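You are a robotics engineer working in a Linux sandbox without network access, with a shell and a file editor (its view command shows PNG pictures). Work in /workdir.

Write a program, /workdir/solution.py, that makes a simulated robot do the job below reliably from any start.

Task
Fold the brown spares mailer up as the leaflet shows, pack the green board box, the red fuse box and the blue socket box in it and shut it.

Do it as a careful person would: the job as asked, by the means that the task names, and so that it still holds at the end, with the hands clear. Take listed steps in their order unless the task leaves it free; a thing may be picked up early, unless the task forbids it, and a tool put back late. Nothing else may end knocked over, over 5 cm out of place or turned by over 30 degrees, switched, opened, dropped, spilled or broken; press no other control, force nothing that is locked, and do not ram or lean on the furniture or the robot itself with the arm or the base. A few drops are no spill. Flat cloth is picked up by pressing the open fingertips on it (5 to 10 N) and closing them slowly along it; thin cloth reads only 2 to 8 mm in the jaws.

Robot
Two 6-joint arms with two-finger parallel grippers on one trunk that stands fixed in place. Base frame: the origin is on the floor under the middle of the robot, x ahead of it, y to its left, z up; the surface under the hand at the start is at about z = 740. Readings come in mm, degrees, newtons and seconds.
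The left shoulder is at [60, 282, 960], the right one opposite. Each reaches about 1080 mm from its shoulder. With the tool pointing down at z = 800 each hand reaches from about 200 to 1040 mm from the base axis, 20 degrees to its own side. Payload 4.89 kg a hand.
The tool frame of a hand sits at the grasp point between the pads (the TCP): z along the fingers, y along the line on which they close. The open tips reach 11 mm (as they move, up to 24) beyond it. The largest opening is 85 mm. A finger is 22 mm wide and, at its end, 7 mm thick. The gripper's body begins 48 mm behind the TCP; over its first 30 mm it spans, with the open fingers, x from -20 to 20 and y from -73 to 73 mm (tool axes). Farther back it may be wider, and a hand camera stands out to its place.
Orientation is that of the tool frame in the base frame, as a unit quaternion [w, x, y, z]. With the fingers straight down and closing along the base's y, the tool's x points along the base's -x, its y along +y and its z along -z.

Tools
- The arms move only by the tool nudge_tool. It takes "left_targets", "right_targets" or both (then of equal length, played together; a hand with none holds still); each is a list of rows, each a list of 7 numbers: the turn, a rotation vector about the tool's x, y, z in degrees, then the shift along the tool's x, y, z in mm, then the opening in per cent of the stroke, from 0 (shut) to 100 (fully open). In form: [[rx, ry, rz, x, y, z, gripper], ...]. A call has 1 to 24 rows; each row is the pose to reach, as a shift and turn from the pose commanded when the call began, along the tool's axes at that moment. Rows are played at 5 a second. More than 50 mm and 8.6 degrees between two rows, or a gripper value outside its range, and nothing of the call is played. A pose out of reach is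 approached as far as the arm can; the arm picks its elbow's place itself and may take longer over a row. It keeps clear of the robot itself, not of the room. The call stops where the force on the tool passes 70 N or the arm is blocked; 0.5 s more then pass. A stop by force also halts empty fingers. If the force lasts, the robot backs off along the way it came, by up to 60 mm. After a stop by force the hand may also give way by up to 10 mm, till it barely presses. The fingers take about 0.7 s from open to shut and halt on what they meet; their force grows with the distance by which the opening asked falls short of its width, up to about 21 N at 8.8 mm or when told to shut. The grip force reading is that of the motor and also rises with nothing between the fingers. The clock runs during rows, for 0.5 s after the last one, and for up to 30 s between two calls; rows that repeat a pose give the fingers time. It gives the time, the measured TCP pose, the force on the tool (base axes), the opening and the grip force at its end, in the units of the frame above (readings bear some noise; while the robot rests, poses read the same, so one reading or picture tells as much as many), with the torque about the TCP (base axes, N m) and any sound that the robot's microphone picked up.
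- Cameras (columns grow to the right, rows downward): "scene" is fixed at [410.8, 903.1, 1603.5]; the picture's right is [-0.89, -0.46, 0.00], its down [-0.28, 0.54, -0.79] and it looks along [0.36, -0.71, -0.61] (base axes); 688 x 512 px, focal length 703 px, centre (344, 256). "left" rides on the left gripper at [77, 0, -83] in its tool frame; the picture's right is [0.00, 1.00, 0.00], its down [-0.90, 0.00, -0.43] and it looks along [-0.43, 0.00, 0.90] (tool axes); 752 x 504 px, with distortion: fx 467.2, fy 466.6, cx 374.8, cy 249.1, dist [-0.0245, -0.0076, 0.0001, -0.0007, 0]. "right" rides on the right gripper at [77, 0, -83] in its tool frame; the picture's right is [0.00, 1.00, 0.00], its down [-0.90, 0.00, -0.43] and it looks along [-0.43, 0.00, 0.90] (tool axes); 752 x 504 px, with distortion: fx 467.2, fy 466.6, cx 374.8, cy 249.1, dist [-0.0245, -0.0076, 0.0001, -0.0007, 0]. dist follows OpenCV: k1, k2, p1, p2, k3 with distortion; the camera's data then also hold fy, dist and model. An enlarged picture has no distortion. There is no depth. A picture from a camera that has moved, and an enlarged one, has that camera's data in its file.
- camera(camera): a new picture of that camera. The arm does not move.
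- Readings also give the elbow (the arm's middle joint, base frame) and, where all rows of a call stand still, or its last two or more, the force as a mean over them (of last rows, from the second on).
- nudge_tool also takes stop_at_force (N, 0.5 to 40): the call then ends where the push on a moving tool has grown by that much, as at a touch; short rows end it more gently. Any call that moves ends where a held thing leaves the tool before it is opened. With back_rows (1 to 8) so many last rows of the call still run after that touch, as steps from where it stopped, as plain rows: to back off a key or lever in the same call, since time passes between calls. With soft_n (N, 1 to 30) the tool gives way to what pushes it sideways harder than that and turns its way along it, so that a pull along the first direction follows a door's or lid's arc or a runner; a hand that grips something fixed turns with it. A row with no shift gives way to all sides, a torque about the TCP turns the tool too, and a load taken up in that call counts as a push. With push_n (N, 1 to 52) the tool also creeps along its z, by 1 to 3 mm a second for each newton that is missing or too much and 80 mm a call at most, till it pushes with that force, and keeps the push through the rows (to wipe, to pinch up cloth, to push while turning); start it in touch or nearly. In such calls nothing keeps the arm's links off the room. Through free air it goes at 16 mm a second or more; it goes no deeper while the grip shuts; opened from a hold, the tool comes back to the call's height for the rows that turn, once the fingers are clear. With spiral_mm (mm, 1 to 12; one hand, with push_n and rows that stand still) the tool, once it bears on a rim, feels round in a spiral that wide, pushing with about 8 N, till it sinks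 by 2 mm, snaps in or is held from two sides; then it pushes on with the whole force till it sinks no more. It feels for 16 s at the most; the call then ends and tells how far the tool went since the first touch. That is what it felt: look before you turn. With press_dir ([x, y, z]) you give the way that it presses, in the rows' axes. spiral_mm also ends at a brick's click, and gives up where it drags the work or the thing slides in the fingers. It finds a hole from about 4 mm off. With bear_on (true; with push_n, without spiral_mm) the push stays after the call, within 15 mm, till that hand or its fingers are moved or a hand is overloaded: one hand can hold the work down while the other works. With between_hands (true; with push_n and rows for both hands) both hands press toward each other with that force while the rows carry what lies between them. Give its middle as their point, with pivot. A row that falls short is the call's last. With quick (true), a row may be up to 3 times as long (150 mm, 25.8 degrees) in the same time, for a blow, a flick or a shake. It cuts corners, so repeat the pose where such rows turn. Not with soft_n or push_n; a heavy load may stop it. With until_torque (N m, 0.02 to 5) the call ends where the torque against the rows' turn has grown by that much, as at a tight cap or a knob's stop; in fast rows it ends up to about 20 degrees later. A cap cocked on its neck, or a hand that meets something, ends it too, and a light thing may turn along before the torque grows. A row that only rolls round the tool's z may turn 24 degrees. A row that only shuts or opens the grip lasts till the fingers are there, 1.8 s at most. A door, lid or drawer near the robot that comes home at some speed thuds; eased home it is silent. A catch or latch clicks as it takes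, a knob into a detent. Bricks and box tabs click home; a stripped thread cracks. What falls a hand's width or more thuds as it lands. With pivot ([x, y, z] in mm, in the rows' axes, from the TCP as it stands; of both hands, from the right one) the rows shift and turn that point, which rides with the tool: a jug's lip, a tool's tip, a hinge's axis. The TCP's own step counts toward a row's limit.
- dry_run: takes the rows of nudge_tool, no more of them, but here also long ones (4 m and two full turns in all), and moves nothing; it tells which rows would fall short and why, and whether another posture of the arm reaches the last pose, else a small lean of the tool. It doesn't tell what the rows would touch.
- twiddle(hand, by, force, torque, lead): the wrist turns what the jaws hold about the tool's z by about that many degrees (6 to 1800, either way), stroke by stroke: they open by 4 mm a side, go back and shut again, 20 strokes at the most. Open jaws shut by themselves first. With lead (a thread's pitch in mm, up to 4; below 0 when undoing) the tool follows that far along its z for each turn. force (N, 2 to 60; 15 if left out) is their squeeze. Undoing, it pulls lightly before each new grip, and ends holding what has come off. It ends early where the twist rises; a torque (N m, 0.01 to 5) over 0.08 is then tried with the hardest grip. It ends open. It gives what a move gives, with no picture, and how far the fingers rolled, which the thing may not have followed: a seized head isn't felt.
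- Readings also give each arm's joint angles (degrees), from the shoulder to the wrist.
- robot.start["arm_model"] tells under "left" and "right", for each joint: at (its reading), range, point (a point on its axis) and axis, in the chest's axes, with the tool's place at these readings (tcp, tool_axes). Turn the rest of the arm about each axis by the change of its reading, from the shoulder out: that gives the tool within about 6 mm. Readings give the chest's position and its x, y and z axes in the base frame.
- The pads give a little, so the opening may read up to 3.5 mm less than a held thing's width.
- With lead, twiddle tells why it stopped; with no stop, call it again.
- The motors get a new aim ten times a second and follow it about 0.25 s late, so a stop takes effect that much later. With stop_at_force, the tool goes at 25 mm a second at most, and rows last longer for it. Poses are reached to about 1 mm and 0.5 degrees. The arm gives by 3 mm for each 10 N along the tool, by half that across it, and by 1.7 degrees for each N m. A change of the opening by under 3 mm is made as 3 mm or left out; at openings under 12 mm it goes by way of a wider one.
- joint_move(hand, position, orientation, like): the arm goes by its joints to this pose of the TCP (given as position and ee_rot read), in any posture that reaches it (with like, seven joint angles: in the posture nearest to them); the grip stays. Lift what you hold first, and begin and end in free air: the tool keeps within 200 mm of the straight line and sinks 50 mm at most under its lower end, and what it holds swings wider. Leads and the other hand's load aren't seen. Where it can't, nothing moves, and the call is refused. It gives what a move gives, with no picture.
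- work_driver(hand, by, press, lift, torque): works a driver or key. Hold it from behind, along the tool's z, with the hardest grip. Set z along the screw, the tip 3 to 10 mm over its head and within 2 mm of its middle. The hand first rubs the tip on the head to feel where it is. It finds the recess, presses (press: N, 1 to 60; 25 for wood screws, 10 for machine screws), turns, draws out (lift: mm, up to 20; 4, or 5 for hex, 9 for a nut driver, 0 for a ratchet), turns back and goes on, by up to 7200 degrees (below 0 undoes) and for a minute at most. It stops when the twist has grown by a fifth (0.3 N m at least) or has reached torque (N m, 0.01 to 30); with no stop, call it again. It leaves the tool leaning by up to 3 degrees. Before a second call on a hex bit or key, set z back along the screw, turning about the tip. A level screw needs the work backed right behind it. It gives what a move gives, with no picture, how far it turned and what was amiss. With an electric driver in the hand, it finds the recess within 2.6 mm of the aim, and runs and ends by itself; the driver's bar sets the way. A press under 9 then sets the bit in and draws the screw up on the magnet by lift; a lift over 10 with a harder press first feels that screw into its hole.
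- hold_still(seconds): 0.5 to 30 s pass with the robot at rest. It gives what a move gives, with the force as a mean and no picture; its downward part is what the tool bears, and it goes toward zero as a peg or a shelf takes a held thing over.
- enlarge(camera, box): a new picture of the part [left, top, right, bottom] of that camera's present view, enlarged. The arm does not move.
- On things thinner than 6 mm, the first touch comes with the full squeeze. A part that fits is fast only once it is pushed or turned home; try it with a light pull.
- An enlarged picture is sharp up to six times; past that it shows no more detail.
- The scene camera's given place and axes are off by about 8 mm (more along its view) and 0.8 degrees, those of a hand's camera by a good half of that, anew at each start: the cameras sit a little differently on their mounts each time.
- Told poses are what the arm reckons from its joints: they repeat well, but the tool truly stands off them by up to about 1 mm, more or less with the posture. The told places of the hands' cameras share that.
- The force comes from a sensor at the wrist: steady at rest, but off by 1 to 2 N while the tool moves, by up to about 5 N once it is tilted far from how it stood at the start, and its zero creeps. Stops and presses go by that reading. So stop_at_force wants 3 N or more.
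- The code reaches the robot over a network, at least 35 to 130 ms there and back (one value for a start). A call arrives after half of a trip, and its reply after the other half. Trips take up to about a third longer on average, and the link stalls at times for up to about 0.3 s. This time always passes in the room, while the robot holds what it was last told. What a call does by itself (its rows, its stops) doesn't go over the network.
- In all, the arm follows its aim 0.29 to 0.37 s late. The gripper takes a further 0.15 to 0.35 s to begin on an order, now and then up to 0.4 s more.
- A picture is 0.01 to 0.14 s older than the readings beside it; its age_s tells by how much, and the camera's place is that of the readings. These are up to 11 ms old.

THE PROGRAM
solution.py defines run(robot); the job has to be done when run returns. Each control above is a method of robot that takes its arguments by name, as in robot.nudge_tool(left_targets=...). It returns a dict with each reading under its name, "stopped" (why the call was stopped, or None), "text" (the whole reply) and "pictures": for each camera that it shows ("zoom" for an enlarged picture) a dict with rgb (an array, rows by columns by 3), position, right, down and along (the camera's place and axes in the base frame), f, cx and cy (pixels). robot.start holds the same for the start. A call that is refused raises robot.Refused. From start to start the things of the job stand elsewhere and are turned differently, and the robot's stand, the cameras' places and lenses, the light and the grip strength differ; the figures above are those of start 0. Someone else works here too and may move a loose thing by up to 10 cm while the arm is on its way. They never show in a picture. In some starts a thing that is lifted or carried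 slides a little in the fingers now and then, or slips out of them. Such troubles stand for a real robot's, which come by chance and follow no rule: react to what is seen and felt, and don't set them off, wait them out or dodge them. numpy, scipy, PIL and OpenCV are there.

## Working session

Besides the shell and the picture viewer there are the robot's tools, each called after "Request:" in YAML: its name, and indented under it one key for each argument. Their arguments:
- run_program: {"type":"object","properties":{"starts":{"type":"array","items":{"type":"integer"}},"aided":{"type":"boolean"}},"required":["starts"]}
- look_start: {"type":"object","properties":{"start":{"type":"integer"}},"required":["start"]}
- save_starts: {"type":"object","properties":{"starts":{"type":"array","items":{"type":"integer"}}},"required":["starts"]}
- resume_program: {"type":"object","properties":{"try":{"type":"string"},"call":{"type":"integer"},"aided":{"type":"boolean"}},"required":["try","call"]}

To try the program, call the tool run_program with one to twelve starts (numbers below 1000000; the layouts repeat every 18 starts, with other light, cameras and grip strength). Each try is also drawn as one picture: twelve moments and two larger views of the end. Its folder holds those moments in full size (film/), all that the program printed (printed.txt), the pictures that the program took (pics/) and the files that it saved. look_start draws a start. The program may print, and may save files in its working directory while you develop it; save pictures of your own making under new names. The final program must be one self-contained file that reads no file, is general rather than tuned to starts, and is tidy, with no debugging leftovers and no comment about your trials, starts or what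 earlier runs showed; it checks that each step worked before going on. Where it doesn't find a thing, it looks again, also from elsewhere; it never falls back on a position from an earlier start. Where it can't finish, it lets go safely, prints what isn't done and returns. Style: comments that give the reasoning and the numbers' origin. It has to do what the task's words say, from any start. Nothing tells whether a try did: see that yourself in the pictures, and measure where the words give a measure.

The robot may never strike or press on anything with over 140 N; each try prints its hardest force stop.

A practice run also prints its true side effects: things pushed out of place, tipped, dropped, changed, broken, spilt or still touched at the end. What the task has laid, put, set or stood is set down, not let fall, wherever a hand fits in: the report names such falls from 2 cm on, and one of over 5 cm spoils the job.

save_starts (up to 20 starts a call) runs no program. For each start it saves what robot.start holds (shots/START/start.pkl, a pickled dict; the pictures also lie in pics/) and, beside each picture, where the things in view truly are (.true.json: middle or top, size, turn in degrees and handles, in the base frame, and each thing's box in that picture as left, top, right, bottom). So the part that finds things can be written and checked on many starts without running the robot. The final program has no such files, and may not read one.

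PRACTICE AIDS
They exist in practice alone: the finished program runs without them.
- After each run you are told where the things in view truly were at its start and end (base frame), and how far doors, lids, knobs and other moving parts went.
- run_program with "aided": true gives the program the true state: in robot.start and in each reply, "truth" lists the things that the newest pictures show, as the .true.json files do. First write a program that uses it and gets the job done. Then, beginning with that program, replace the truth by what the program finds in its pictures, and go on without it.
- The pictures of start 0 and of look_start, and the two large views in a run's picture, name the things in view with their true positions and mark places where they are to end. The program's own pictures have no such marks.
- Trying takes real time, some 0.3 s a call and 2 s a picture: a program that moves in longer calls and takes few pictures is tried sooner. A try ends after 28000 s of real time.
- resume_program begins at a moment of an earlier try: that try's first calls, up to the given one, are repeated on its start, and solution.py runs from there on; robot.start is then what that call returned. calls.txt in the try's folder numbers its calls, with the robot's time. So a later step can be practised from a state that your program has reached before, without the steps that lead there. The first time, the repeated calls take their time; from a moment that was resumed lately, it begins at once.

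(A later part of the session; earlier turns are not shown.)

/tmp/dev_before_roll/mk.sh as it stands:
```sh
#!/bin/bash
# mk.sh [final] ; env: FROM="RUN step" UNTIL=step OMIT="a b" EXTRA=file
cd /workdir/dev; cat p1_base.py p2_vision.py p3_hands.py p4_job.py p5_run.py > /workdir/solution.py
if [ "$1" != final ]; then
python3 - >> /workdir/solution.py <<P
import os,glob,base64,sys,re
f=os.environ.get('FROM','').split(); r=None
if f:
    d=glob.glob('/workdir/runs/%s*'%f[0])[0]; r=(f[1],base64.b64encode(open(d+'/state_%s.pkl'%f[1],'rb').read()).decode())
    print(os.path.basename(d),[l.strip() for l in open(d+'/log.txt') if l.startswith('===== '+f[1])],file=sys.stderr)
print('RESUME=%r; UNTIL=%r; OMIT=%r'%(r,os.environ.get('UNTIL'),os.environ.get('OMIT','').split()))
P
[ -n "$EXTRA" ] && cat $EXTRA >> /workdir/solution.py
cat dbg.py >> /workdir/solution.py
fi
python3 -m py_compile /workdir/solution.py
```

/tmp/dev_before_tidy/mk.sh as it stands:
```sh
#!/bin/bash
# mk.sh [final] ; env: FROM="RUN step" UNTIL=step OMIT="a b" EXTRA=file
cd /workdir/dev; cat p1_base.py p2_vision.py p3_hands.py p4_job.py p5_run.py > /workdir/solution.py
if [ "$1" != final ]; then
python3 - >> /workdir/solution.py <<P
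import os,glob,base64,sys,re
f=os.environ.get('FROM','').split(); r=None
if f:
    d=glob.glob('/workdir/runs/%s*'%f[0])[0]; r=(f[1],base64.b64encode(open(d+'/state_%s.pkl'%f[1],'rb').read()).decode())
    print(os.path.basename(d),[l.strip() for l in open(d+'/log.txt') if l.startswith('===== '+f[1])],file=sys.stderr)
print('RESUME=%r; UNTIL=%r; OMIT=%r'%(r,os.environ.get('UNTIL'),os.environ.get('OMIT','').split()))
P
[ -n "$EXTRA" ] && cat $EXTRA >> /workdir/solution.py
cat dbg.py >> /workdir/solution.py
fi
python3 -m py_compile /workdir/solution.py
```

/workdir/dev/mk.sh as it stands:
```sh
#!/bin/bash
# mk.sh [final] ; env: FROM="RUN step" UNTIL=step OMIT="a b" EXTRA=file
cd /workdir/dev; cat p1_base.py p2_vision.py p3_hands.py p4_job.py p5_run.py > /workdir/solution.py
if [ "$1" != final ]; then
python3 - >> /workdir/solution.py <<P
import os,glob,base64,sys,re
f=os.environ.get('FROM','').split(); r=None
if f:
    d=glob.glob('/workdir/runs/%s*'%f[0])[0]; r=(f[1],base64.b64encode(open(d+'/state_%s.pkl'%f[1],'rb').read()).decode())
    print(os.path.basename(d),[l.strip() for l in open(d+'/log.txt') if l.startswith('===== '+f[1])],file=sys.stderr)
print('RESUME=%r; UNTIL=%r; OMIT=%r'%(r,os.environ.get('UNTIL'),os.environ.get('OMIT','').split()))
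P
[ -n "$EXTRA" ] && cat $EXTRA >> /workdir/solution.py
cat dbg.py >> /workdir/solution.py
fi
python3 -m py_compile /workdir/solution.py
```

```bash
cd /workdir; sed -n 331,802p dev/p4_job.py; cat dev/p5_run.py
```

```text
    def hold_ears(self, side):
        """Pinching both ears of a side and drawing them down pulls front and back wall upright.
        Leaning out, these would lift the other side's ears against the wall to be rolled over
        them; past upright, the back wall would bring the lid's wing into that wall's way.  The
        back ear stays with the pads and gains 1.12 degrees a mm; the front one slips toward
        them and gains 0.62."""
        start = 46
        around = self.ear_pinch(side, start, 40)
        self.move({side: [backed(around, 90), backed(around, 50)]})
        self.move({side: [around] + [jaws(around, 0)] * 4}, step=15)
        if not CARD - 2 < self.hands.pose(side).width < 3 * CARD:
            return False

        def drawn():
            return top - self.hands.pose(side).tcp[2]

        # The arm gives before the ears slip between the pads, so the hand's own way counts.
        top, depth = self.hands.pose(side).tcp[2], 0
        wanted = min((88 - self.angles["front"]) / 0.62, (86 - self.angles["back"]) / 1.12)
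        while drawn() < wanted - 1 and depth < wanted + 18:
            depth += max(2, 0.6 * (wanted - drawn()))
            self.move({side: [self.ear_pinch(side, start - depth)]}, step=2)
        self.move({side: [self.ear_pinch(side, start - drawn() - 6)]}, step=3)
        self.box = self.box.moved(0, 4)             # the slanting pull carries the mailer back
        return True

    def wall_pinch(self, side, height, width=0):
        return self.box.pose((side * 89.6, -8, height), DOWN, FRONT, width)

    def roll_side(self, side):
        """Lifts the side panel, rolls it over the ears and ends pinching the double wall."""
        def inner_tip(x, y, z, tilt=45, width=0):
            # The place is that of the inner finger's tip.
            outward = np.array([side * cosd(tilt), 0, -sind(tilt)])
            return self.box.pose((side * x, y, z) + outward * width / 2, lean(side, tilt), FRONT, width)

        def lifting(angle, first_tilt):
            # The panel must swing as one, else the inner crease breaks first.  Up to 45 degrees
            # its end (129 mm out) rides on the finger's back, 30 mm behind the tip and 13 mm
            # off its middle; then the tip pushes, 99 mm out.
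            tilt = np.interp(angle, (0, 20), (first_tilt, 45))
            if angle <= 45:
                radius, gap, shift = 129, CARD / 2, 30 * lean(1, tilt) + 13 * lean(1, tilt - 90)
            else:
                radius, gap, shift = 99, CARD / 2 + np.interp(angle, (45, 70), (13, 6)), 0
            return inner_tip(*shift + np.array([SIDE_X + radius * cosd(angle) + gap * sind(angle),
                                                np.interp(angle, (30, 80), (-47, -8)),
                                                CARD / 2 + radius * sind(angle) - gap * cosd(angle)]), tilt)

        def has_room(tilt):
            poses = [backed(lifting(0, tilt), 90)] + [lifting(angle, tilt) for angle in (0, 10, 20)]
            return self.hands.reaches(side, [raised(pose, -15) for pose in poses])

        # The finger enters under the corner that overhangs the bench; more steeply
        # where the wrist would else meet the robot's body.
        steepness = next(filter(has_room, (45, 36)), 30)
        entry = raised(lifting(0, steepness), -8)
        self.move({side: [raised(backed(entry, 90), 60)]})
        self.move({side: [backed(entry, 90), entry]}, step=20)
        self.move({side: [lifting(angle, steepness) for angle in stages(0, 90, 5)]}, step=15)
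        # The jaws open into a V, and the inner finger rolls the panel over till it lies level.
        roll = ((88, 100, 35, 20), (78, 97, 25, 40), (68, 90, 15, 50), (61, 80, 12, 50), (62, 68, 12, 46))
        self.move({side: [inner_tip(x, -8, z, tilt, width) for x, z, tilt, width in roll]}, step=6)
        # On the way down, the outer finger keeps the outer wall (its face is at 94.5 mm) upright.
        # Leaning out, that would let the panel lever over the ears and bend at the wrong crease.
        for x, z, tilt in ((63, 66, 12), (63, 56, 10), (62, 44, 5), (62, 30, 0), (62, 16, 0)):
            self.move({side: [inner_tip(x, -8, z, tilt, 33)] * 2}, step=5)
        # Here the outer of the two top creases is bent most.  Once that has set, the inner
        # one is the stronger spring and presses the tabs down.
        self.hands.wait(10)
        self.hands.heard = ""
        for x, z, width in ((71, 16, 25), (79, 18, 17)):
            self.move({side: [inner_tip(x, -8, z, 0, width)] * 2}, step=5)
        self.angles.update({("outer", side): 90, ("top", side): 81, ("inner", side): 99})

    def click_in(self, side):
        """Drawing the shut pinch down the double wall drives its two tabs into their slots.
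        Where the ears hold the inner wall back by friction, each new grip gains a little."""
        for _ in range(12):
            self.move({side: [self.wall_pinch(side, 22)] * 4}, step=2)
            self.move({side: [self.wall_pinch(side, 2), self.wall_pinch(side, 11)]}, step=2)
            if self.hands.heard.count("click") >= 2:
                return
            self.move({side: [self.wall_pinch(side, 11, 25)] * 3 + [self.wall_pinch(side, 18, 17)]}, step=3)
        raise GiveUp(f"the {HAND[side]} wall's tabs do not click into their slots")

    def release(self, side):
        loose = jaws(self.hands.aims[side], 35)
        self.move({side: [loose] * 3 + [backed(loose, 100)]}, step=20)

    def lock_sides(self):
        if not self.hold_ears(1):
            self.release(1)
            self.look(["back", "front"])
            self.turn_ears_in()
            if not self.hold_ears(1):
                raise GiveUp("the ears do not come between the fingers")
        self.roll_side(-1)
        self.click_in(-1)
        self.release(1)
        # Eased for a moment, the pinch lets the back wall spring out to where the locked wall holds it.
        self.move({-1: [self.wall_pinch(-1, 18, 17)] * 4 + [self.wall_pinch(-1, 18)] * 4}, step=3)
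        self.roll_side(1)
        self.click_in(1)
        self.release(-1)
        # The floor needs bench under all of it before things are set on it.
        self.box = self.box.moved(0, 55)
        self.move({1: [self.wall_pinch(1, 11)]}, step=5)
        self.release(1)
        self.angles.update(front=90, back=90)
        self.look()

    # ------------------------------------------------------------- the boxes

    def search(self, *items):
        """Looks for these boxes all over the bench, from one place after another."""
        for ahead, aside in ((700, 340), (600, 200), (720, 130), (500, 340)):
            views = self.survey_views(ahead, aside)
            found = {item: place for item in items if (place := find_item(views, item))}
            self.places.update(found)
            items = [item for item in items if item not in found]
            if not items:
                return
        raise GiveUp(f"the {items[0].name} is not to be found")

    def side_for(self, place):
        return 1 if self.station.local(place.origin)[0] > 0 else -1

    def outward(self, place):
        """A frame on that place with Y pointing away from the arm that serves it."""
        x, y = place.origin[:2] - ARM_BASE[self.side_for(place)]
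        return Frame(place.x, place.y, math.degrees(math.atan2(y, x)) - 90)

    def grips(self, item, spans, tilts):
        """Grips across these sides of the box that the hand reaches and has room for."""
        place = self.places[item]
        side, outward = self.side_for(place), self.outward(place)
        others = [corners(*item_slabs(other, frame))[:4, :2] for other, frame in self.places.items() if other != item]
        for tilt in tilts:
            grips = [Grip(side, 90 * k, item.size[k % 2], tilt) for k in range(4) if item.size[k % 2] in spans]
            # Best with the camera toward the arm's base: leaning that way adds to the reach.
            for grip in sorted(grips, key=lambda g: abs(wrap(place.yaw + g.turn - outward.yaw)))[:len(spans)]:
                frame = place.moved(0, 0, grip.turn)
                fingers = frame.world([(s * (grip.span / 2 + 14), 0, 0) for s in SIDES])
                pose = grip_pose(frame, grip)
                way = [resting(side), backed(pose, 130), pose, raised(pose, 2 * CARRY)]
                if (all(distance_to(outline, finger) > 14 for outline in others for finger in fingers)
                        and self.hands.reaches(side, way)):
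                    yield grip

    def packing_grip(self, item):
        slot = SLOTS[item]
        return next(self.grips(item, [slot.span], [slot.tilt]), None)

    def beside(self, side, pose, height):
        """The pose shifted out to that side of the mailer, from where it is reached in a straight line."""
        x, y, _ = self.station.local(pose.tcp)
        return pose._replace(tcp=self.station.world((side * max(side * x, 290), y - 40, height)))

    def pick(self, item, grip):
        """Takes the box after a last look from above.  Returns its frame in the grip, or
        None if it is not where it was or not in the jaws."""
        side, place = grip.side, self.places[item]
        hover = jaws(backed(grip_pose(place.moved(0, 0, grip.turn), grip), 110), OPEN)
        self.rest()
        self.move({side: [self.beside(side, hover, 170), hover]})
        seen = find_item([self.hands.view(side)], item)
        if seen and np.linalg.norm(seen.origin - place.origin) < 20 and abs(wrap(seen.yaw - place.yaw, 180)) < 20:
            frame = Frame(seen.x, seen.y, place.yaw + wrap(seen.yaw - place.yaw, 180) + grip.turn)
            pose = grip_pose(frame, grip)
            around = jaws(pose, min(grip.span + 16, OPEN))
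            self.move({side: [backed(around, 35)]})
            if not self.move({side: [around]}, step=5, touch=6):
                self.move({side: [jaws(pose, grip.span - 10)] * 5})
                if abs(self.hands.pose(side).width - grip.span) < 5:
                    return frame
            self.move({side: [jaws(self.hands.aims[side], around.width)] * 3 + [hover]}, step=15)
            seen = None
        self.move({side: [self.beside(side, hover, 170), resting(side)]})
        if seen:
            self.places[item] = seen
        else:
            self.search(item)
        return None

    def carry(self, grip, poses, step=25):
        self.move({grip.side: [jaws(pose, grip.span - 10) for pose in poses]}, step=step, laden=True)

    def set_down(self, grip, pose):
        """Lowers the box toward that pose until it touches, and lets go."""
        side = grip.side
        if not self.move({side: [jaws(raised(pose, -7), grip.span - 10)]}, step=3, touch=4, laden=True):
            return False
        eased = jaws(self.hands.aims[side], grip.span + 8)
        self.move({side: [eased] * 4 + [backed(eased, 30)]}, step=10)
        return True

    def free_room(self):
        """A function that tells how far a box would lie from all that is going to be swept:
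        by the blank on its way, by the hands at the side walls and by the one under the lid."""
        zones = [rectangle(-280, 280, -120, 100), rectangle(-215, 215, 100, 160), rectangle(-150, 150, 100, 285),
                 rectangle(0, self.lifter * 250, 220, 280)]
        if not self.angles:
            zones += [self.station.local(corners(slab))[:len(slab.outline), :2]
                      for frame in self.drag_frames() for slab in mailer_slabs(frame, {})]
        half = 900
        free = np.ones((2 * half, 2 * half), np.uint8)
        for zone in zones:
            cv2.fillPoly(free, [np.round(np.add(zone, half)).astype(np.int32)], 0)
        distances = cv2.distanceTransform(free, cv2.DIST_L2, 5)

        def room(item, frame):
            slabs = item_slabs(item, frame)
            points = self.station.local(placed(slabs, *outline_points(slabs, 10)[:2]))
            return sample(distances, points[None, :, :2] + half).min()
        return room

    def rake(self, item):
        """Draws a box that no grip gets at nearer, with a fingertip on its top.  Leaning
        straight away from the arm, the hand reaches some 50 mm farther than in a grip."""
        side, frame = self.side_for(self.places[item]), self.outward(self.places[item])

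        def tip(y, height):
            # The place is that of the tip's lower corner, 11 mm off its middle.
            return frame.pose((0, y + 11 * cosd(45), item.size[2] + height + 11 * sind(45)), (0, 1, -1))

        # As near the box's middle as can be; its edge is 17 mm from there at the least.
        start = next((y for y in (0, -6, -12) if self.hands.reaches(
            side, [resting(side), backed(tip(y, 15), 100), tip(y, 15), tip(y, -5)])), None)
        if start is None:
            raise GiveUp(f"the {item.name} is out of reach")
        hover = backed(tip(start, 15), 100)
        self.rest()
        self.move({side: [self.beside(side, hover, 170), hover, tip(start, 15)]})
        if self.move({side: [tip(start, -5)]}, step=3, touch=5):
            self.move({side: [tip(start, -2), tip(start - 70, -2)]}, step=6)
        self.move({side: [raised(self.hands.aims[side], 40), self.beside(side, hover, 170), resting(side)]})
        self.search(*self.places)

    def park(self, item):
        """Moves a box to the nearest free place that is in easy reach.  One try."""
        # Beyond 40 degrees the hand's camera would touch the bench.
        grip = next(self.grips(item, item.size[:2], (0, 20, 30, 40)), None)
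        if grip is None:
            self.rake(item)
            return
        side, place, room = grip.side, self.places[item], self.free_room()
        others = [frame.origin for other, frame in self.places.items() if other != item]
        # Not much farther out than it lay or the hands work anyway: the bench may end there.
        farthest = max(380, abs(self.station.local(place.origin)[0]))
        spots = [self.station.world((side * x, y, 0)) for x in stages(200, farthest, 10) for y in stages(60, 390, 10)]
        spots.sort(key=lambda spot: np.linalg.norm(spot - place.origin))
        spot = next((spot for spot in spots if np.linalg.norm(spot[:2] - ARM_BASE[side]) < EASY_REACH
                     and all(np.linalg.norm(spot - other) > 95 for other in others)
                     and room(item, Frame(*spot[:2], place.yaw)) > 30), None)
        if spot is None:
            raise GiveUp(f"there is no room to put the {item.name} aside")
        frame = self.pick(item, grip)
        if frame:
            start, end = grip_pose(frame, grip), grip_pose(Frame(*spot[:2], frame.yaw), grip)
            self.carry(grip, [raised(start, CARRY), raised(end, CARRY)], step=15)
            if not self.set_down(grip, end):
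                self.carry(grip, [raised(end, CARRY), raised(start, CARRY)], step=15)
                self.set_down(grip, start)
                raise GiveUp(f"there is no bench where the {item.name} was to go")
            self.move({side: [backed(self.hands.aims[side], 80), resting(side)]})
            self.places[item] = Frame(*spot[:2], frame.yaw - grip.turn)

    def clear_bench(self, fetch=False):
        """Puts aside boxes that lie in the way and, with fetch, brings in those that lie far out."""
        self.search(*ITEMS)

        def in_the_way(item):
            return self.free_room()(item, self.places[item]) < 12

        def crowding(side):
            self.lifter = side
            return sum(map(in_the_way, ITEMS))

        lifters = [side for side in SIDES
                   if self.hands.reaches(side, [lid_finger(self.station, side, 130, 255, z) for z in (130, 10)])]
        self.lifter = min(lifters or SIDES, key=crowding)
        for item in sorted(ITEMS, key=lambda item: self.station.local(self.places[item].origin)[1]):
            for _ in range(6):
                if not in_the_way(item) and (not fetch or self.packing_grip(item)):
                    break
                try:
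                    self.park(item)
                except Blocked:
                    self.hands.let_go()
                    self.search(item)
            else:
                raise GiveUp(f"the {item.name} cannot be put aside")

    def stow(self, item, grip, frame):
        """Carries the box low up to the mailer, lifts it over the side wall and sets it on the floor."""
        side, slot = grip.side, SLOTS[item]
        flat = grip_pose(self.box.moved(slot.x, slot.y), grip)
        # The hand is too wide to stand upright near a side wall, so it leans toward the
        # middle and sets the box on its edge; from there that tips flat by a few mm.
        tip = turn(self.box.axes[:, 1], -math.copysign(14, slot.x))
        foot = self.box.world((slot.x, slot.y, 0))
        rise = CARD + grip.span / 2 * sind(14)
        down = Pose(foot + tip @ (flat.tcp - foot) + (0, 0, rise), tip @ flat.axes, grip.span)
        lifted = raised(grip_pose(frame, grip), CARRY)
        outside = grip_pose(self.box.moved(side * 190, -30), grip)
        self.carry(grip, [lifted], step=10)
        self.carry(grip, [self.beside(side, lifted, lifted.tcp[2] - BENCH_Z), raised(outside, CARRY)])
        self.carry(grip, [raised(outside, 78), raised(grip_pose(self.box.moved(slot.x, -15), grip), 78),
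                          raised(down, 55), raised(down, 40)], step=40)
        if not self.set_down(grip, down):
            raise Blocked(f"the {item.name} does not touch down")
        self.move({side: [raised(self.hands.aims[side], 50), raised(outside, 150), resting(side)]})

    def lies_inside(self, item):
        """Whether the box's colour shows between the mailer's walls, however it has come to lie."""
        self.rest()
        above = self.box.pose((0, 10, 270), DOWN, FRONT, OPEN)
        self.move({1: [raised(above, 20), above]})
        view = self.hands.view(1)
        self.move({1: [raised(above, 20), resting(1)]})
        x, y = np.meshgrid(np.arange(-85, 85), np.arange(-52, 52))
        share, _ = view.plan(view.share(item.colour), self.box.world(np.dstack([x, y, np.full(x.shape, 20)])))
        # In square mm; the smallest face of the smallest box has 544.
        return np.count_nonzero(share > 0.5) > 250

    def slide(self, side, end):
        """Pinches that side wall and slides the mailer to another place, turning it late."""
        start, swing = self.box, wrap(end.yaw - self.box.yaw)

        def pinch(part, width=0):
            middle = start.origin + (end.origin - start.origin) * min(2 * part, 1)
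            return Frame(*middle[:2], start.yaw + swing * part).pose((side * 89.6, -8, 40), DOWN, FRONT, width)

        self.move({side: [backed(pinch(0, 35), 200), backed(pinch(0, 35), 35)]})
        self.move({side: [pinch(0, 35)] + [pinch(0)] * 4}, step=10)
        self.move({side: [pinch(part) for part in stages(0, 1, 0.05)]}, step=5)
        self.release(side)
        self.box = self.station = end

    def try_packing(self, item):
        """One go at a box; True if it then lies in the mailer."""
        side = self.side_for(self.places[item])
        x, y, _ = self.box.local(self.places[item].origin)
        try:
            if abs(x) < 175 and y < 190:
                # So near the walls or the lid, the box leaves no room for the hand.
                self.slide(-side, self.box.moved(x - side * 200, 0))
            elif grip := self.packing_grip(item):
                frame = self.pick(item, grip)
                if frame is None:
                    return False
                self.stow(item, grip, frame)
            else:
                self.park(item)
                return False
        except Blocked:
            self.hands.let_go()
        self.look()
        if self.lies_inside(item):
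            return True
        self.search(item)
        return False

    def pack(self):
        for item in ITEMS:
            if not any(self.try_packing(item) for _ in range(8)):
                raise GiveUp(f"the {item.name} does not get into the mailer")
            del self.places[item]

    # --------------------------------------------------------------- the lid

    def tuck_pinch(self, side, angle=0, width=0):
        """Pinch on the tuck of the upright lid, with the tuck bent forward by that angle."""
        outward = np.array([0, -sind(angle), cosd(angle)])
        return self.box.pose((side * 25, 55, WALL_TOP + LID_LENGTH) + 14 * outward, -outward, (side, 0, 0), width)

    def pinch_tuck(self, side):
        around = self.tuck_pinch(side, 0, 50)
        self.move({side: [backed(around, 90), backed(around, 50)]})
        self.move({side: [around] + [self.tuck_pinch(side)] * 4}, step=15)

    def fold_wing(self, side):
        def behind(angle, gap=0, radius=38, out=0, up=0):
            x, inward = flap_push(angle, radius, gap)
            return self.box.pose((side * (WING_X + x + out), 55 - inward, 122 + up), lean(side, 58))

        self.move({side: [behind(0, 14, out=100, up=80)]})
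        self.pinch_tuck(-side)
        self.move({side: [behind(0, 14, out=35, up=10), behind(0, 14)]})
        self.move({side: [behind(angle) for angle in stages(0, 165, 10)]}, step=10)
        self.hands.wait(8)
        self.move({side: [behind(angle, radius=40) for angle in stages(165, 70, 15)]
                   + [behind(70, radius=45, out=70, up=30)]}, step=12)
        self.release(-side)
        self.angles["wing", side] = 95

    def at_home(self):
        return np.linalg.norm(self.box.origin - self.home.origin) < 45 and abs(wrap(self.box.yaw - self.home.yaw)) < 12

    def turn_wings_in(self):
        if not self.at_home():
            side = 1 if self.box.yaw < self.home.yaw else -1
            self.achieve("the mailer does not slide to where it can be shut",
                         lambda: self.slide(side, self.home), (), self.at_home)
        for side in (1, -1):
            self.achieve("a wing does not stay in", lambda: self.fold_wing(side), [("wing", side)],
                         lambda: self.angles["wing", side] > 85)

    def on_lid(self, angle, width=75, tilt=0):
        """Open jaws whose back fingertip lies on the lid, 62 mm from its hinge."""
        swing = turn(RIGHT, tilt)
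        tip = LID_HINGE + turn(RIGHT, angle) @ (0, CARD / 2, 62) + swing @ (0, -width / 2, 0)
        return self.box.pose(tip, swing @ DOWN, RIGHT, width)

    def press_lid(self):
        """Holds the lid down, with the tuck about on the floor, till its creases have set."""
        self.move({1: [raised(self.on_lid(90), -5)]}, step=2)
        self.hands.wait(10)
        self.move({1: [raised(self.on_lid(90), 15)]}, step=3)
        self.move({1: [raised(self.on_lid(90), 150)]})

    def lower_lid(self):
        """The right hand bends the tuck and steers it in; the left holds the mailer down."""
        def on_wall(height):
            return self.box.pose((-99, 0, WALL_TOP - 1 + height), lean(-1, 25), (-1, 0, 0), 70)

        def astride(front, height, width):
            return self.box.pose((LID_HINGE[0], front + width / 2, height), DOWN, RIGHT, width)

        def vee(angle):
            # The jaws straddle the ridge: the front tip holds the tuck at 114 degrees, 35 mm
            # from its crease, the back tip lies on the lid.  From 38 degrees on they turn with it.
            lid = min(angle, 38)
            ridge = LID_LENGTH * np.array([-sind(lid), cosd(lid)])
            tuck = lid + 114
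            front, height = ridge + (-35 * sind(tuck) - CARD / 2 * cosd(tuck), 35 * cosd(tuck) - CARD / 2 * sind(tuck))
            back = ridge[0] + (max(ridge[1] - height, 0) * sind(lid) + CARD / 2) / cosd(lid)
            swing = turn(RIGHT, angle - lid)
            return self.box.pose(LID_HINGE + swing @ (0, (front + back) / 2, height), swing @ DOWN, RIGHT, back - front)

        self.move({-1: [on_wall(60), on_wall(8)]})
        self.move({-1: [on_wall(-8)]}, step=3)
        # The tuck is bent only to a right angle: its springing back keeps the lid shut.
        self.pinch_tuck(1)
        self.move({1: [self.tuck_pinch(1, angle) for angle in stages(5, 90, 5)]})
        self.hands.wait(3)
        eased = self.tuck_pinch(1, 55, 25)
        self.move({1: [self.tuck_pinch(1, 90, 25)] * 3 + [eased, backed(eased, 70),
                       astride(15, 260, 60), astride(20, 215, 60)]})
        self.move({1: [astride(20, 190, 55), astride(17, 175, 52), astride(17, 163, 48), astride(19, 152, 42)]}, step=6)
        for angle in (10, 20, 30, 40, 48, 54, 58, 62, 67):
            self.move({1: [vee(angle - 3), vee(angle)]}, step=5)
        # The tuck's edge is behind the front wall now, so the front finger can leave it.
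        for pose in (self.on_lid(68, 48, 15), self.on_lid(70, 60), self.on_lid(78), self.on_lid(86), self.on_lid(90)):
            self.move({1: [pose] * 2}, step=4)
        self.press_lid()
        self.move({-1: [on_wall(150)]})
        self.angles.update(lid=90, tuck=90)

    def shut(self):
        def press_again():
            self.move({1: [raised(self.on_lid(90), 150), raised(self.on_lid(90), 30)]})
            self.press_lid()

        def is_shut():
            return self.angles["lid"] > 86

        # A lid that stands open by more than 20 degrees has its tuck on the front wall, not behind it.
        self.achieve("the tuck does not go in", self.lower_lid, ["lid"], lambda: self.angles["lid"] > 70, tries=1)
        if not is_shut():
            self.achieve("the lid does not stay shut", press_again, ["lid"], is_shut, tries=2)


def run(robot):
    job = Job(robot)
    steps = [("finding the mailer", job.survey),
             ("making room", job.clear_bench),
             ("sliding it to the bench's edge", job.place_blank),
             ("raising front and back wall", job.raise_walls),
             ("turning the ears in", job.turn_ears_in),
             ("locking the side walls", job.lock_sides),
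             ("packing the boxes", job.pack),
             ("turning the wings in", job.turn_wings_in),
             ("shutting the lid", job.shut)]
    for i, (_, step) in enumerate(steps):
        try:
            step()
        except (GiveUp, Blocked, robot.Refused) as trouble:
            with suppress(robot.Refused):
                job.hands.let_go()
            print(f"Stopped: {trouble}.  Not done:", ", ".join(name for name, _ in steps[i:]))
            return
    print("The mailer is folded, packed and shut.")
```

```bash
cd /workdir; awk 'length>120 {print FILENAME": "FNR": "length}' dev/p*.py; dev/mk.sh final; tail -5 solution.py; grep -n "truth\|open(\|pickle\|RESUME" solution.py; python3 -m pyflakes solution.py 2>&1 | head; cp solution.py dev/final_v1.py
```

```text
            with suppress(robot.Refused):
                job.hands.let_go()
            print(f"Stopped: {trouble}.  Not done:", ", ".join(name for name, _ in steps[i:]))
            return
    print("The mailer is folded, packed and shut.")
python3.13: No module named pyflakes
```

Request:
run_program:
  starts: [200,201,202,203,204,205,206,207,208,211]
  aided: false

```text
start 200: the program ran to its end; ended at 723 s after 287 calls; force stops 0; side effects: none; picture: runs/057_start200/film.png
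truly, at the start (base frame, mm): brown spares mailer middle [860.0, 87.0, 741.0], turned 97.0 degrees; green board box middle [985.0, 328.0, 748.0], turned -1.0 degrees; brown spares mailer inside top [856.0, 87.0, 743.0], turned 97.0 degrees; red fuse box middle [761.0, -225.0, 748.0], turned 147.0 degrees; blue socket box middle [850.0, -287.0, 748.0], turned -143.0 degrees; brown spares mailer right lid wing middle [682.0, 172.0, 741.0], turned to 0.0 degrees (shut 90.0, open 0.0); brown spares mailer tuck flap middle [615.0, 59.0, 741.0], turned to -0.0 degrees (shut 90.0, open 0.0); brown spares mailer lid middle [694.0, 68.0, 741.0], turned to -0.0 degrees (shut 90.0, open 0.0); brown spares mailer right back ear middle [765.0, 191.0, 741.0], turned to 0.0 degrees (shut 90.0, open 0.0); brown spares mailer back wall middle [776.0, 78.0, 741.0], turned to -0.0 degrees (shut 90.0, open 0.0); brown spares mailer left lid wing middle [706.0, -36.0, 741.0], turned to 0.0 degrees (shut 90.0, open 0.0); brown spares mailer right wall top middle [842.0, 244.0, 741.0], turned to 0.0 degrees (shut 90.0, open 0.0); brown spares mailer right outer wall middle [846.0, 210.0, 741.0], turned to -0.0 degrees (shut 90.0, open 0.0); brown spares mailer right inner wall middle [839.0, 277.0, 741.0], turned to 0.0 degrees (shut 90.0, open 0.0); brown spares mailer left back ear middle [791.0, -35.0, 741.0], turned to 0.0 degrees (shut 90.0, open 0.0)
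truly, at the end (base frame, mm): brown spares mailer right wall top middle [650.0, -34.0, 803.0], turned to 81.5 degrees (shut 90.0, open 0.0); brown spares mailer left wall top middle [649.0, 146.0, 803.0], turned to 81.7 degrees (shut 90.0, open 0.0); brown spares mailer right lid wing middle [651.0, -24.0, 778.0], turned to 95.5 degrees (shut 90.0, open 0.0); brown spares mailer left lid wing middle [650.0, 136.0, 778.0], turned to 94.9 degrees (shut 90.0, open 0.0); brown spares mailer right outer wall middle [650.0, -37.0, 772.0], turned to 89.6 degrees (shut 90.0, open 0.0); brown spares mailer left outer wall middle [649.0, 150.0, 772.0], turned to 89.6 degrees (shut 90.0, open 0.0); brown spares mailer right inner wall middle [650.0, -30.0, 774.0], turned to 97.7 degrees (shut 90.0, open 0.0); brown spares mailer left inner wall middle [649.0, 143.0, 774.0], turned to 97.5 degrees (shut 90.0, open 0.0); brown spares mailer lid middle [650.0, 56.0, 800.0], turned to 91.3 degrees (shut 90.0, open 0.0); brown spares mailer back wall middle [703.0, 57.0, 772.0], turned to 91.2 degrees (shut 90.0, open 0.0); brown spares mailer front wall middle [595.0, 56.0, 772.0], turned to 89.2 degrees (shut 90.0, open 0.0); brown spares mailer tuck flap middle [598.0, 56.0, 771.0], turned to 88.3 degrees (shut 90.0, open 0.0)
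truly, parts that move: brown spares mailer right lid wing turns from 90 (shut) to 0 (open) degrees: 0 at the start, 0 to 164.3 on the way, 95.5 at the end; brown spares mailer tuck flap turns from 90 (shut) to 0 (open) degrees: -0 at the start, -0 to 116.5 on the way, 88.3 at the end; brown spares mailer lid turns from 90 (shut) to 0 (open) degrees: -0 at the start, -0.6 to 91.3 on the way, 91.3 at the end; brown spares mailer right back ear turns from 90 (shut) to 0 (open) degrees: 0 at the start, -1.2 to 140.6 on the way, 89.5 at the end; brown spares mailer back wall turns from 90 (shut) to 0 (open) degrees: -0 at the start, -0.4 to 91.3 on the way, 91.2 at the end; brown spares mailer left lid wing turns from 90 (shut) to 0 (open) degrees: 0 at the start, 0 to 162.6 on the way, 94.9 at the end; brown spares mailer right wall top turns from 90 (shut) to 0 (open) degrees: 0 at the start, 0 to 99.6 on the way, 81.5 at the end; brown spares mailer right outer wall turns from 90 (shut) to 0 (open) degrees: -0 at the start, -0 to 90.4 on the way, 89.6 at the end
The mailer is folded, packed and shut.

start 201: the program ran to its end; ended at 618 s after 271 calls; force stops 0; side effects: none; picture: runs/057_start201/film.png
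truly, at the start (base frame, mm): brown spares mailer middle [719.0, 18.0, 741.0], turned -112.0 degrees; green board box middle [835.0, 382.0, 748.0], turned -151.0 degrees; brown spares mailer inside top [722.0, 17.0, 743.0], turned -112.0 degrees; red fuse box middle [815.0, -275.0, 748.0], turned -133.0 degrees; blue socket box middle [921.0, -327.0, 748.0], turned -154.0 degrees; brown spares mailer left front ear middle [684.0, 155.0, 741.0], turned to -0.0 degrees (shut 90.0, open 0.0); brown spares mailer right inner wall middle [648.0, -159.0, 741.0], turned to 0.0 degrees (shut 90.0, open 0.0); brown spares mailer left inner wall middle [790.0, 196.0, 741.0], turned to 0.0 degrees (shut 90.0, open 0.0); brown spares mailer left wall top middle [777.0, 165.0, 741.0], turned to 0.0 degrees (shut 90.0, open 0.0); brown spares mailer left outer wall middle [765.0, 133.0, 741.0], turned to -0.0 degrees (shut 90.0, open 0.0); brown spares mailer right wall top middle [660.0, -128.0, 741.0], turned to 0.0 degrees (shut 90.0, open 0.0); brown spares mailer right back ear middle [754.0, -118.0, 741.0], turned to 0.0 degrees (shut 90.0, open 0.0); brown spares mailer right outer wall middle [673.0, -97.0, 741.0], turned to -0.0 degrees (shut 90.0, open 0.0); brown spares mailer front wall middle [640.0, 50.0, 741.0], turned to 0.0 degrees (shut 90.0, open 0.0); brown spares mailer right lid wing middle [836.0, -141.0, 741.0], turned to 0.0 degrees (shut 90.0, open 0.0); brown spares mailer left back ear middle [838.0, 93.0, 741.0], turned to 0.0 degrees (shut 90.0, open 0.0)
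truly, at the end (base frame, mm): brown spares mailer right wall top middle [660.0, -94.0, 803.0], turned to 80.8 degrees (shut 90.0, open 0.0); brown spares mailer left wall top middle [661.0, 86.0, 803.0], turned to 81.1 degrees (shut 90.0, open 0.0); brown spares mailer right lid wing middle [661.0, -84.0, 778.0], turned to 96.7 degrees (shut 90.0, open 0.0); brown spares mailer right outer wall middle [659.0, -98.0, 772.0], turned to 89.6 degrees (shut 90.0, open 0.0); brown spares mailer left lid wing middle [662.0, 75.0, 778.0], turned to 96.8 degrees (shut 90.0, open 0.0); brown spares mailer right inner wall middle [660.0, -91.0, 774.0], turned to 98.5 degrees (shut 90.0, open 0.0); brown spares mailer left outer wall middle [661.0, 89.0, 772.0], turned to 89.6 degrees (shut 90.0, open 0.0); brown spares mailer left inner wall middle [661.0, 82.0, 774.0], turned to 98.2 degrees (shut 90.0, open 0.0); brown spares mailer lid middle [661.0, -4.0, 800.0], turned to 91.3 degrees (shut 90.0, open 0.0); brown spares mailer front wall middle [606.0, -4.0, 772.0], turned to 89.3 degrees (shut 90.0, open 0.0); brown spares mailer tuck flap middle [609.0, -4.0, 771.0], turned to 88.2 degrees (shut 90.0, open 0.0); brown spares mailer back wall middle [714.0, -5.0, 772.0], turned to 91.1 degrees (shut 90.0, open 0.0)
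truly, parts that move: brown spares mailer left front ear turns from 90 (shut) to 0 (open) degrees: -0 at the start, -0 to 151.7 on the way, 89.5 at the end; brown spares mailer right inner wall turns from 90 (shut) to 0 (open) degrees: 0 at the start, 0 to 107.4 on the way, 98.5 at the end; brown spares mailer left inner wall turns from 90 (shut) to 0 (open) degrees: 0 at the start, 0 to 109.3 on the way, 98.2 at the end; brown spares mailer left wall top turns from 90 (shut) to 0 (open) degrees: 0 at the start, 0 to 98.7 on the way, 81.1 at the end; brown spares mailer left outer wall turns from 90 (shut) to 0 (open) degrees: -0 at the start, -0 to 90.4 on the way, 89.6 at the end; brown spares mailer right wall top turns from 90 (shut) to 0 (open) degrees: 0 at the start, -0.4 to 99.5 on the way, 80.8 at the end; brown spares mailer right back ear turns from 90 (shut) to 0 (open) degrees: 0 at the start, -5.1 to 142.7 on the way, 89.5 at the end; brown spares mailer right outer wall turns from 90 (shut) to 0 (open) degrees: -0 at the start, -0 to 90.4 on the way, 89.6 at the end
The mailer is folded, packed and shut.

start 202: the program ran to its end; ended at 638 s after 275 calls; force stops 0; side effects: none; picture: runs/057_start202/film.png
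truly, at the start (base frame, mm): brown spares mailer middle [728.0, -108.0, 741.0], turned -91.0 degrees; green board box middle [811.0, 345.0, 748.0], turned -120.0 degrees; brown spares mailer inside top [732.0, -108.0, 743.0], turned -91.0 degrees; red fuse box middle [915.0, -387.0, 748.0], turned 154.0 degrees; blue socket box middle [957.0, -276.0, 748.0], turned -110.0 degrees; brown spares mailer right front ear middle [643.0, -220.0, 741.0], turned to -0.0 degrees (shut 90.0, open 0.0); brown spares mailer right inner wall middle [725.0, -299.0, 741.0], turned to 0.0 degrees (shut 90.0, open 0.0); brown spares mailer right wall top middle [726.0, -266.0, 741.0], turned to 0.0 degrees (shut 90.0, open 0.0); brown spares mailer right outer wall middle [726.0, -232.0, 741.0], turned to -0.0 degrees (shut 90.0, open 0.0); brown spares mailer left front ear middle [646.0, 7.0, 741.0], turned to -0.0 degrees (shut 90.0, open 0.0); brown spares mailer left inner wall middle [731.0, 83.0, 741.0], turned to 0.0 degrees (shut 90.0, open 0.0); brown spares mailer left wall top middle [730.0, 50.0, 741.0], turned to 0.0 degrees (shut 90.0, open 0.0); brown spares mailer front wall middle [644.0, -107.0, 741.0], turned to -0.0 degrees (shut 90.0, open 0.0); brown spares mailer right back ear middle [809.0, -223.0, 741.0], turned to 0.0 degrees (shut 90.0, open 0.0); brown spares mailer left outer wall middle [730.0, 16.0, 741.0], turned to -0.0 degrees (shut 90.0, open 0.0); brown spares mailer back wall middle [813.0, -109.0, 741.0], turned to -0.0 degrees (shut 90.0, open 0.0)
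truly, at the end (base frame, mm): brown spares mailer right wall top middle [712.0, -95.0, 803.0], turned to 81.4 degrees (shut 90.0, open 0.0); brown spares mailer left wall top middle [710.0, 85.0, 803.0], turned to 81.6 degrees (shut 90.0, open 0.0); brown spares mailer right lid wing middle [712.0, -84.0, 778.0], turned to 96.8 degrees (shut 90.0, open 0.0); brown spares mailer right outer wall middle [712.0, -98.0, 772.0], turned to 89.6 degrees (shut 90.0, open 0.0); brown spares mailer right inner wall middle [712.0, -91.0, 774.0], turned to 97.9 degrees (shut 90.0, open 0.0); brown spares mailer left lid wing middle [711.0, 74.0, 778.0], turned to 97.4 degrees (shut 90.0, open 0.0); brown spares mailer left outer wall middle [710.0, 89.0, 772.0], turned to 89.6 degrees (shut 90.0, open 0.0); brown spares mailer left inner wall middle [710.0, 82.0, 774.0], turned to 97.7 degrees (shut 90.0, open 0.0); brown spares mailer lid middle [711.0, -5.0, 800.0], turned to 91.3 degrees (shut 90.0, open 0.0); brown spares mailer front wall middle [656.0, -5.0, 772.0], turned to 89.2 degrees (shut 90.0, open 0.0); brown spares mailer tuck flap middle [659.0, -5.0, 771.0], turned to 88.2 degrees (shut 90.0, open 0.0); brown spares mailer back wall middle [764.0, -4.0, 772.0], turned to 91.1 degrees (shut 90.0, open 0.0)
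truly, parts that move: brown spares mailer right front ear turns from 90 (shut) to 0 (open) degrees: -0 at the start, -0.2 to 150.9 on the way, 89.5 at the end; brown spares mailer right inner wall turns from 90 (shut) to 0 (open) degrees: 0 at the start, 0 to 108.7 on the way, 97.9 at the end; brown spares mailer right wall top turns from 90 (shut) to 0 (open) degrees: 0 at the start, -0.6 to 99.7 on the way, 81.4 at the end; brown spares mailer right outer wall turns from 90 (shut) to 0 (open) degrees: -0 at the start, -0 to 90.4 on the way, 89.6 at the end; brown spares mailer left front ear turns from 90 (shut) to 0 (open) degrees: -0 at the start, -0.2 to 151.8 on the way, 89.5 at the end; brown spares mailer left inner wall turns from 90 (shut) to 0 (open) degrees: 0 at the start, 0 to 108.9 on the way, 97.7 at the end; brown spares mailer left wall top turns from 90 (shut) to 0 (open) degrees: 0 at the start, 0 to 99 on the way, 81.6 at the end; brown spares mailer front wall turns from 90 (shut) to 0 (open) degrees: -0 at the start, -0.2 to 134.2 on the way, 89.2 at the end
The mailer is folded, packed and shut.

start 203: the program ran to its end; ended at 691 s after 304 calls; force stops 0; side effects: none; picture: runs/057_start203/film.png
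truly, at the start (base frame, mm): brown spares mailer middle [721.0, 104.0, 741.0], turned -122.0 degrees; green board box middle [937.0, 351.0, 748.0], turned -3.0 degrees; brown spares mailer inside top [725.0, 101.0, 743.0], turned -122.0 degrees; red fuse box middle [764.0, -249.0, 748.0], turned -36.0 degrees; blue socket box middle [1020.0, -225.0, 748.0], turned 158.0 degrees; brown spares mailer right inner wall middle [619.0, -58.0, 741.0], turned to 0.0 degrees (shut 90.0, open 0.0); brown spares mailer right wall top middle [637.0, -30.0, 741.0], turned to 0.0 degrees (shut 90.0, open 0.0); brown spares mailer right outer wall middle [655.0, -1.0, 741.0], turned to -0.0 degrees (shut 90.0, open 0.0); brown spares mailer left front ear middle [712.0, 244.0, 741.0], turned to -0.0 degrees (shut 90.0, open 0.0); brown spares mailer right back ear middle [731.0, -37.0, 741.0], turned to 0.0 degrees (shut 90.0, open 0.0); brown spares mailer front wall middle [650.0, 149.0, 741.0], turned to 0.0 degrees (shut 90.0, open 0.0); brown spares mailer right front ear middle [590.0, 52.0, 741.0], turned to -0.0 degrees (shut 90.0, open 0.0); brown spares mailer right lid wing middle [807.0, -74.0, 741.0], turned to 0.0 degrees (shut 90.0, open 0.0); brown spares mailer left outer wall middle [787.0, 208.0, 741.0], turned to -0.0 degrees (shut 90.0, open 0.0); brown spares mailer left wall top middle [805.0, 237.0, 741.0], turned to 0.0 degrees (shut 90.0, open 0.0); brown spares mailer left inner wall middle [823.0, 265.0, 741.0], turned to 0.0 degrees (shut 90.0, open 0.0)
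truly, at the end (base frame, mm): brown spares mailer right wall top middle [660.0, -88.0, 803.0], turned to 80.4 degrees (shut 90.0, open 0.0); brown spares mailer left wall top middle [657.0, 92.0, 803.0], turned to 81.7 degrees (shut 90.0, open 0.0); brown spares mailer right lid wing middle [660.0, -77.0, 778.0], turned to 97.5 degrees (shut 90.0, open 0.0); brown spares mailer left lid wing middle [658.0, 82.0, 778.0], turned to 95.9 degrees (shut 90.0, open 0.0); brown spares mailer right outer wall middle [660.0, -91.0, 772.0], turned to 89.6 degrees (shut 90.0, open 0.0); brown spares mailer left outer wall middle [657.0, 96.0, 772.0], turned to 89.6 degrees (shut 90.0, open 0.0); brown spares mailer right inner wall middle [660.0, -84.0, 774.0], turned to 98.8 degrees (shut 90.0, open 0.0); brown spares mailer left inner wall middle [657.0, 89.0, 774.0], turned to 97.5 degrees (shut 90.0, open 0.0); brown spares mailer lid middle [658.0, 2.0, 800.0], turned to 91.3 degrees (shut 90.0, open 0.0); brown spares mailer front wall middle [604.0, 1.0, 772.0], turned to 89.2 degrees (shut 90.0, open 0.0); brown spares mailer tuck flap middle [607.0, 1.0, 771.0], turned to 88.2 degrees (shut 90.0, open 0.0); brown spares mailer back wall middle [711.0, 3.0, 772.0], turned to 91.1 degrees (shut 90.0, open 0.0)
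truly, parts that move: brown spares mailer right inner wall turns from 90 (shut) to 0 (open) degrees: 0 at the start, 0 to 108.8 on the way, 98.8 at the end; brown spares mailer right wall top turns from 90 (shut) to 0 (open) degrees: 0 at the start, -0.3 to 98.9 on the way, 80.4 at the end; brown spares mailer right outer wall turns from 90 (shut) to 0 (open) degrees: -0 at the start, -0 to 90.3 on the way, 89.6 at the end; brown spares mailer left front ear turns from 90 (shut) to 0 (open) degrees: -0 at the start, -0 to 151.5 on the way, 89.5 at the end; brown spares mailer right back ear turns from 90 (shut) to 0 (open) degrees: 0 at the start, -5.2 to 142.5 on the way, 89.5 at the end; brown spares mailer front wall turns from 90 (shut) to 0 (open) degrees: 0 at the start, -0.2 to 133.3 on the way, 89.2 at the end; brown spares mailer right front ear turns from 90 (shut) to 0 (open) degrees: -0 at the start, -0 to 152.6 on the way, 89.5 at the end; brown spares mailer right lid wing turns from 90 (shut) to 0 (open) degrees: 0 at the start, 0 to 163.9 on the way, 97.5 at the end
The mailer is folded, packed and shut.

start 204: the program ran to its end; ended at 710 s after 305 calls; force stops 0; side effects: none; picture: runs/057_start204/film.png
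truly, at the start (base frame, mm): brown spares mailer middle [741.0, 87.0, 741.0], turned 141.0 degrees; green board box middle [837.0, 374.0, 748.0], turned 86.0 degrees; brown spares mailer inside top [739.0, 84.0, 743.0], turned 141.0 degrees; red fuse box middle [788.0, -162.0, 748.0], turned 104.0 degrees; blue socket box middle [835.0, -269.0, 748.0], turned -100.0 degrees; brown spares mailer tuck flap middle [585.0, -104.0, 741.0], turned to -0.0 degrees (shut 90.0, open 0.0); brown spares mailer left lid wing middle [716.0, -109.0, 741.0], turned to 0.0 degrees (shut 90.0, open 0.0); brown spares mailer lid middle [635.0, -42.0, 741.0], turned to -0.0 degrees (shut 90.0, open 0.0); brown spares mailer right inner wall middle [593.0, 208.0, 741.0], turned to 0.0 degrees (shut 90.0, open 0.0); brown spares mailer right wall top middle [619.0, 187.0, 741.0], turned to 0.0 degrees (shut 90.0, open 0.0); brown spares mailer right outer wall middle [645.0, 166.0, 741.0], turned to -0.0 degrees (shut 90.0, open 0.0); brown spares mailer right front ear middle [705.0, 224.0, 741.0], turned to -0.0 degrees (shut 90.0, open 0.0); brown spares mailer right back ear middle [600.0, 95.0, 741.0], turned to 0.0 degrees (shut 90.0, open 0.0); brown spares mailer left back ear middle [777.0, -49.0, 741.0], turned to 0.0 degrees (shut 90.0, open 0.0); brown spares mailer back wall middle [688.0, 22.0, 741.0], turned to -0.0 degrees (shut 90.0, open 0.0); brown spares mailer right lid wing middle [554.0, 23.0, 741.0], turned to 0.0 degrees (shut 90.0, open 0.0)
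truly, at the end (base frame, mm): brown spares mailer right wall top middle [658.0, -88.0, 803.0], turned to 80.6 degrees (shut 90.0, open 0.0); brown spares mailer left wall top middle [657.0, 93.0, 803.0], turned to 81.8 degrees (shut 90.0, open 0.0); brown spares mailer right lid wing middle [659.0, -77.0, 778.0], turned to 97.0 degrees (shut 90.0, open 0.0); brown spares mailer right outer wall middle [658.0, -91.0, 772.0], turned to 89.6 degrees (shut 90.0, open 0.0); brown spares mailer left lid wing middle [658.0, 82.0, 778.0], turned to 96.7 degrees (shut 90.0, open 0.0); brown spares mailer right inner wall middle [658.0, -84.0, 774.0], turned to 98.6 degrees (shut 90.0, open 0.0); brown spares mailer left outer wall middle [657.0, 96.0, 772.0], turned to 89.6 degrees (shut 90.0, open 0.0); brown spares mailer left inner wall middle [657.0, 89.0, 773.0], turned to 97.5 degrees (shut 90.0, open 0.0); brown spares mailer lid middle [658.0, 2.0, 800.0], turned to 91.3 degrees (shut 90.0, open 0.0); brown spares mailer front wall middle [603.0, 2.0, 772.0], turned to 89.2 degrees (shut 90.0, open 0.0); brown spares mailer tuck flap middle [606.0, 2.0, 771.0], turned to 88.3 degrees (shut 90.0, open 0.0); brown spares mailer back wall middle [711.0, 3.0, 772.0], turned to 91.2 degrees (shut 90.0, open 0.0)
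truly, parts that move: brown spares mailer tuck flap turns from 90 (shut) to 0 (open) degrees: -0 at the start, -0 to 116 on the way, 88.3 at the end; brown spares mailer left lid wing turns from 90 (shut) to 0 (open) degrees: 0 at the start, 0 to 162.8 on the way, 96.7 at the end; brown spares mailer lid turns from 90 (shut) to 0 (open) degrees: -0 at the start, -0.5 to 91.3 on the way, 91.3 at the end; brown spares mailer right inner wall turns from 90 (shut) to 0 (open) degrees: 0 at the start, 0 to 109.1 on the way, 98.6 at the end; brown spares mailer right wall top turns from 90 (shut) to 0 (open) degrees: 0 at the start, -0.3 to 99.6 on the way, 80.6 at the end; brown spares mailer right outer wall turns from 90 (shut) to 0 (open) degrees: -0 at the start, -0.1 to 90.4 on the way, 89.6 at the end; brown spares mailer right front ear turns from 90 (shut) to 0 (open) degrees: -0 at the start, -0 to 152.5 on the way, 89.5 at the end; brown spares mailer right back ear turns from 90 (shut) to 0 (open) degrees: 0 at the start, -5.5 to 143.6 on the way, 89.5 at the end
The mailer is folded, packed and shut.

start 205: the program ran to its end; ended at 775 s after 324 calls; force stops 0; side effects: none; picture: runs/057_start205/film.png
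truly, at the start (base frame, mm): brown spares mailer middle [792.0, 195.0, 741.0], turned -30.0 degrees; green board box middle [1047.0, 430.0, 748.0], turned -93.0 degrees; brown spares mailer inside top [794.0, 198.0, 743.0], turned -30.0 degrees; red fuse box middle [786.0, -29.0, 748.0], turned -153.0 degrees; blue socket box middle [988.0, -50.0, 748.0], turned -15.0 degrees; brown spares mailer left inner wall middle [627.0, 292.0, 741.0], turned to -0.0 degrees (shut 90.0, open 0.0); brown spares mailer left back ear middle [736.0, 324.0, 741.0], turned to 0.0 degrees (shut 90.0, open 0.0); brown spares mailer left wall top middle [656.0, 275.0, 741.0], turned to -0.0 degrees (shut 90.0, open 0.0); brown spares mailer left outer wall middle [685.0, 258.0, 741.0], turned to -0.0 degrees (shut 90.0, open 0.0); brown spares mailer left lid wing middle [787.0, 393.0, 741.0], turned to 0.0 degrees (shut 90.0, open 0.0); brown spares mailer left front ear middle [652.0, 181.0, 741.0], turned to -0.0 degrees (shut 90.0, open 0.0); brown spares mailer back wall middle [835.0, 268.0, 741.0], turned to -0.0 degrees (shut 90.0, open 0.0); brown spares mailer lid middle [877.0, 339.0, 741.0], turned to -0.0 degrees (shut 90.0, open 0.0); brown spares mailer front wall middle [749.0, 122.0, 741.0], turned to 0.0 degrees (shut 90.0, open 0.0); brown spares mailer tuck flap middle [917.0, 408.0, 741.0], turned to -0.0 degrees (shut 90.0, open 0.0); brown spares mailer right back ear middle [932.0, 209.0, 741.0], turned to 0.0 degrees (shut 90.0, open 0.0)
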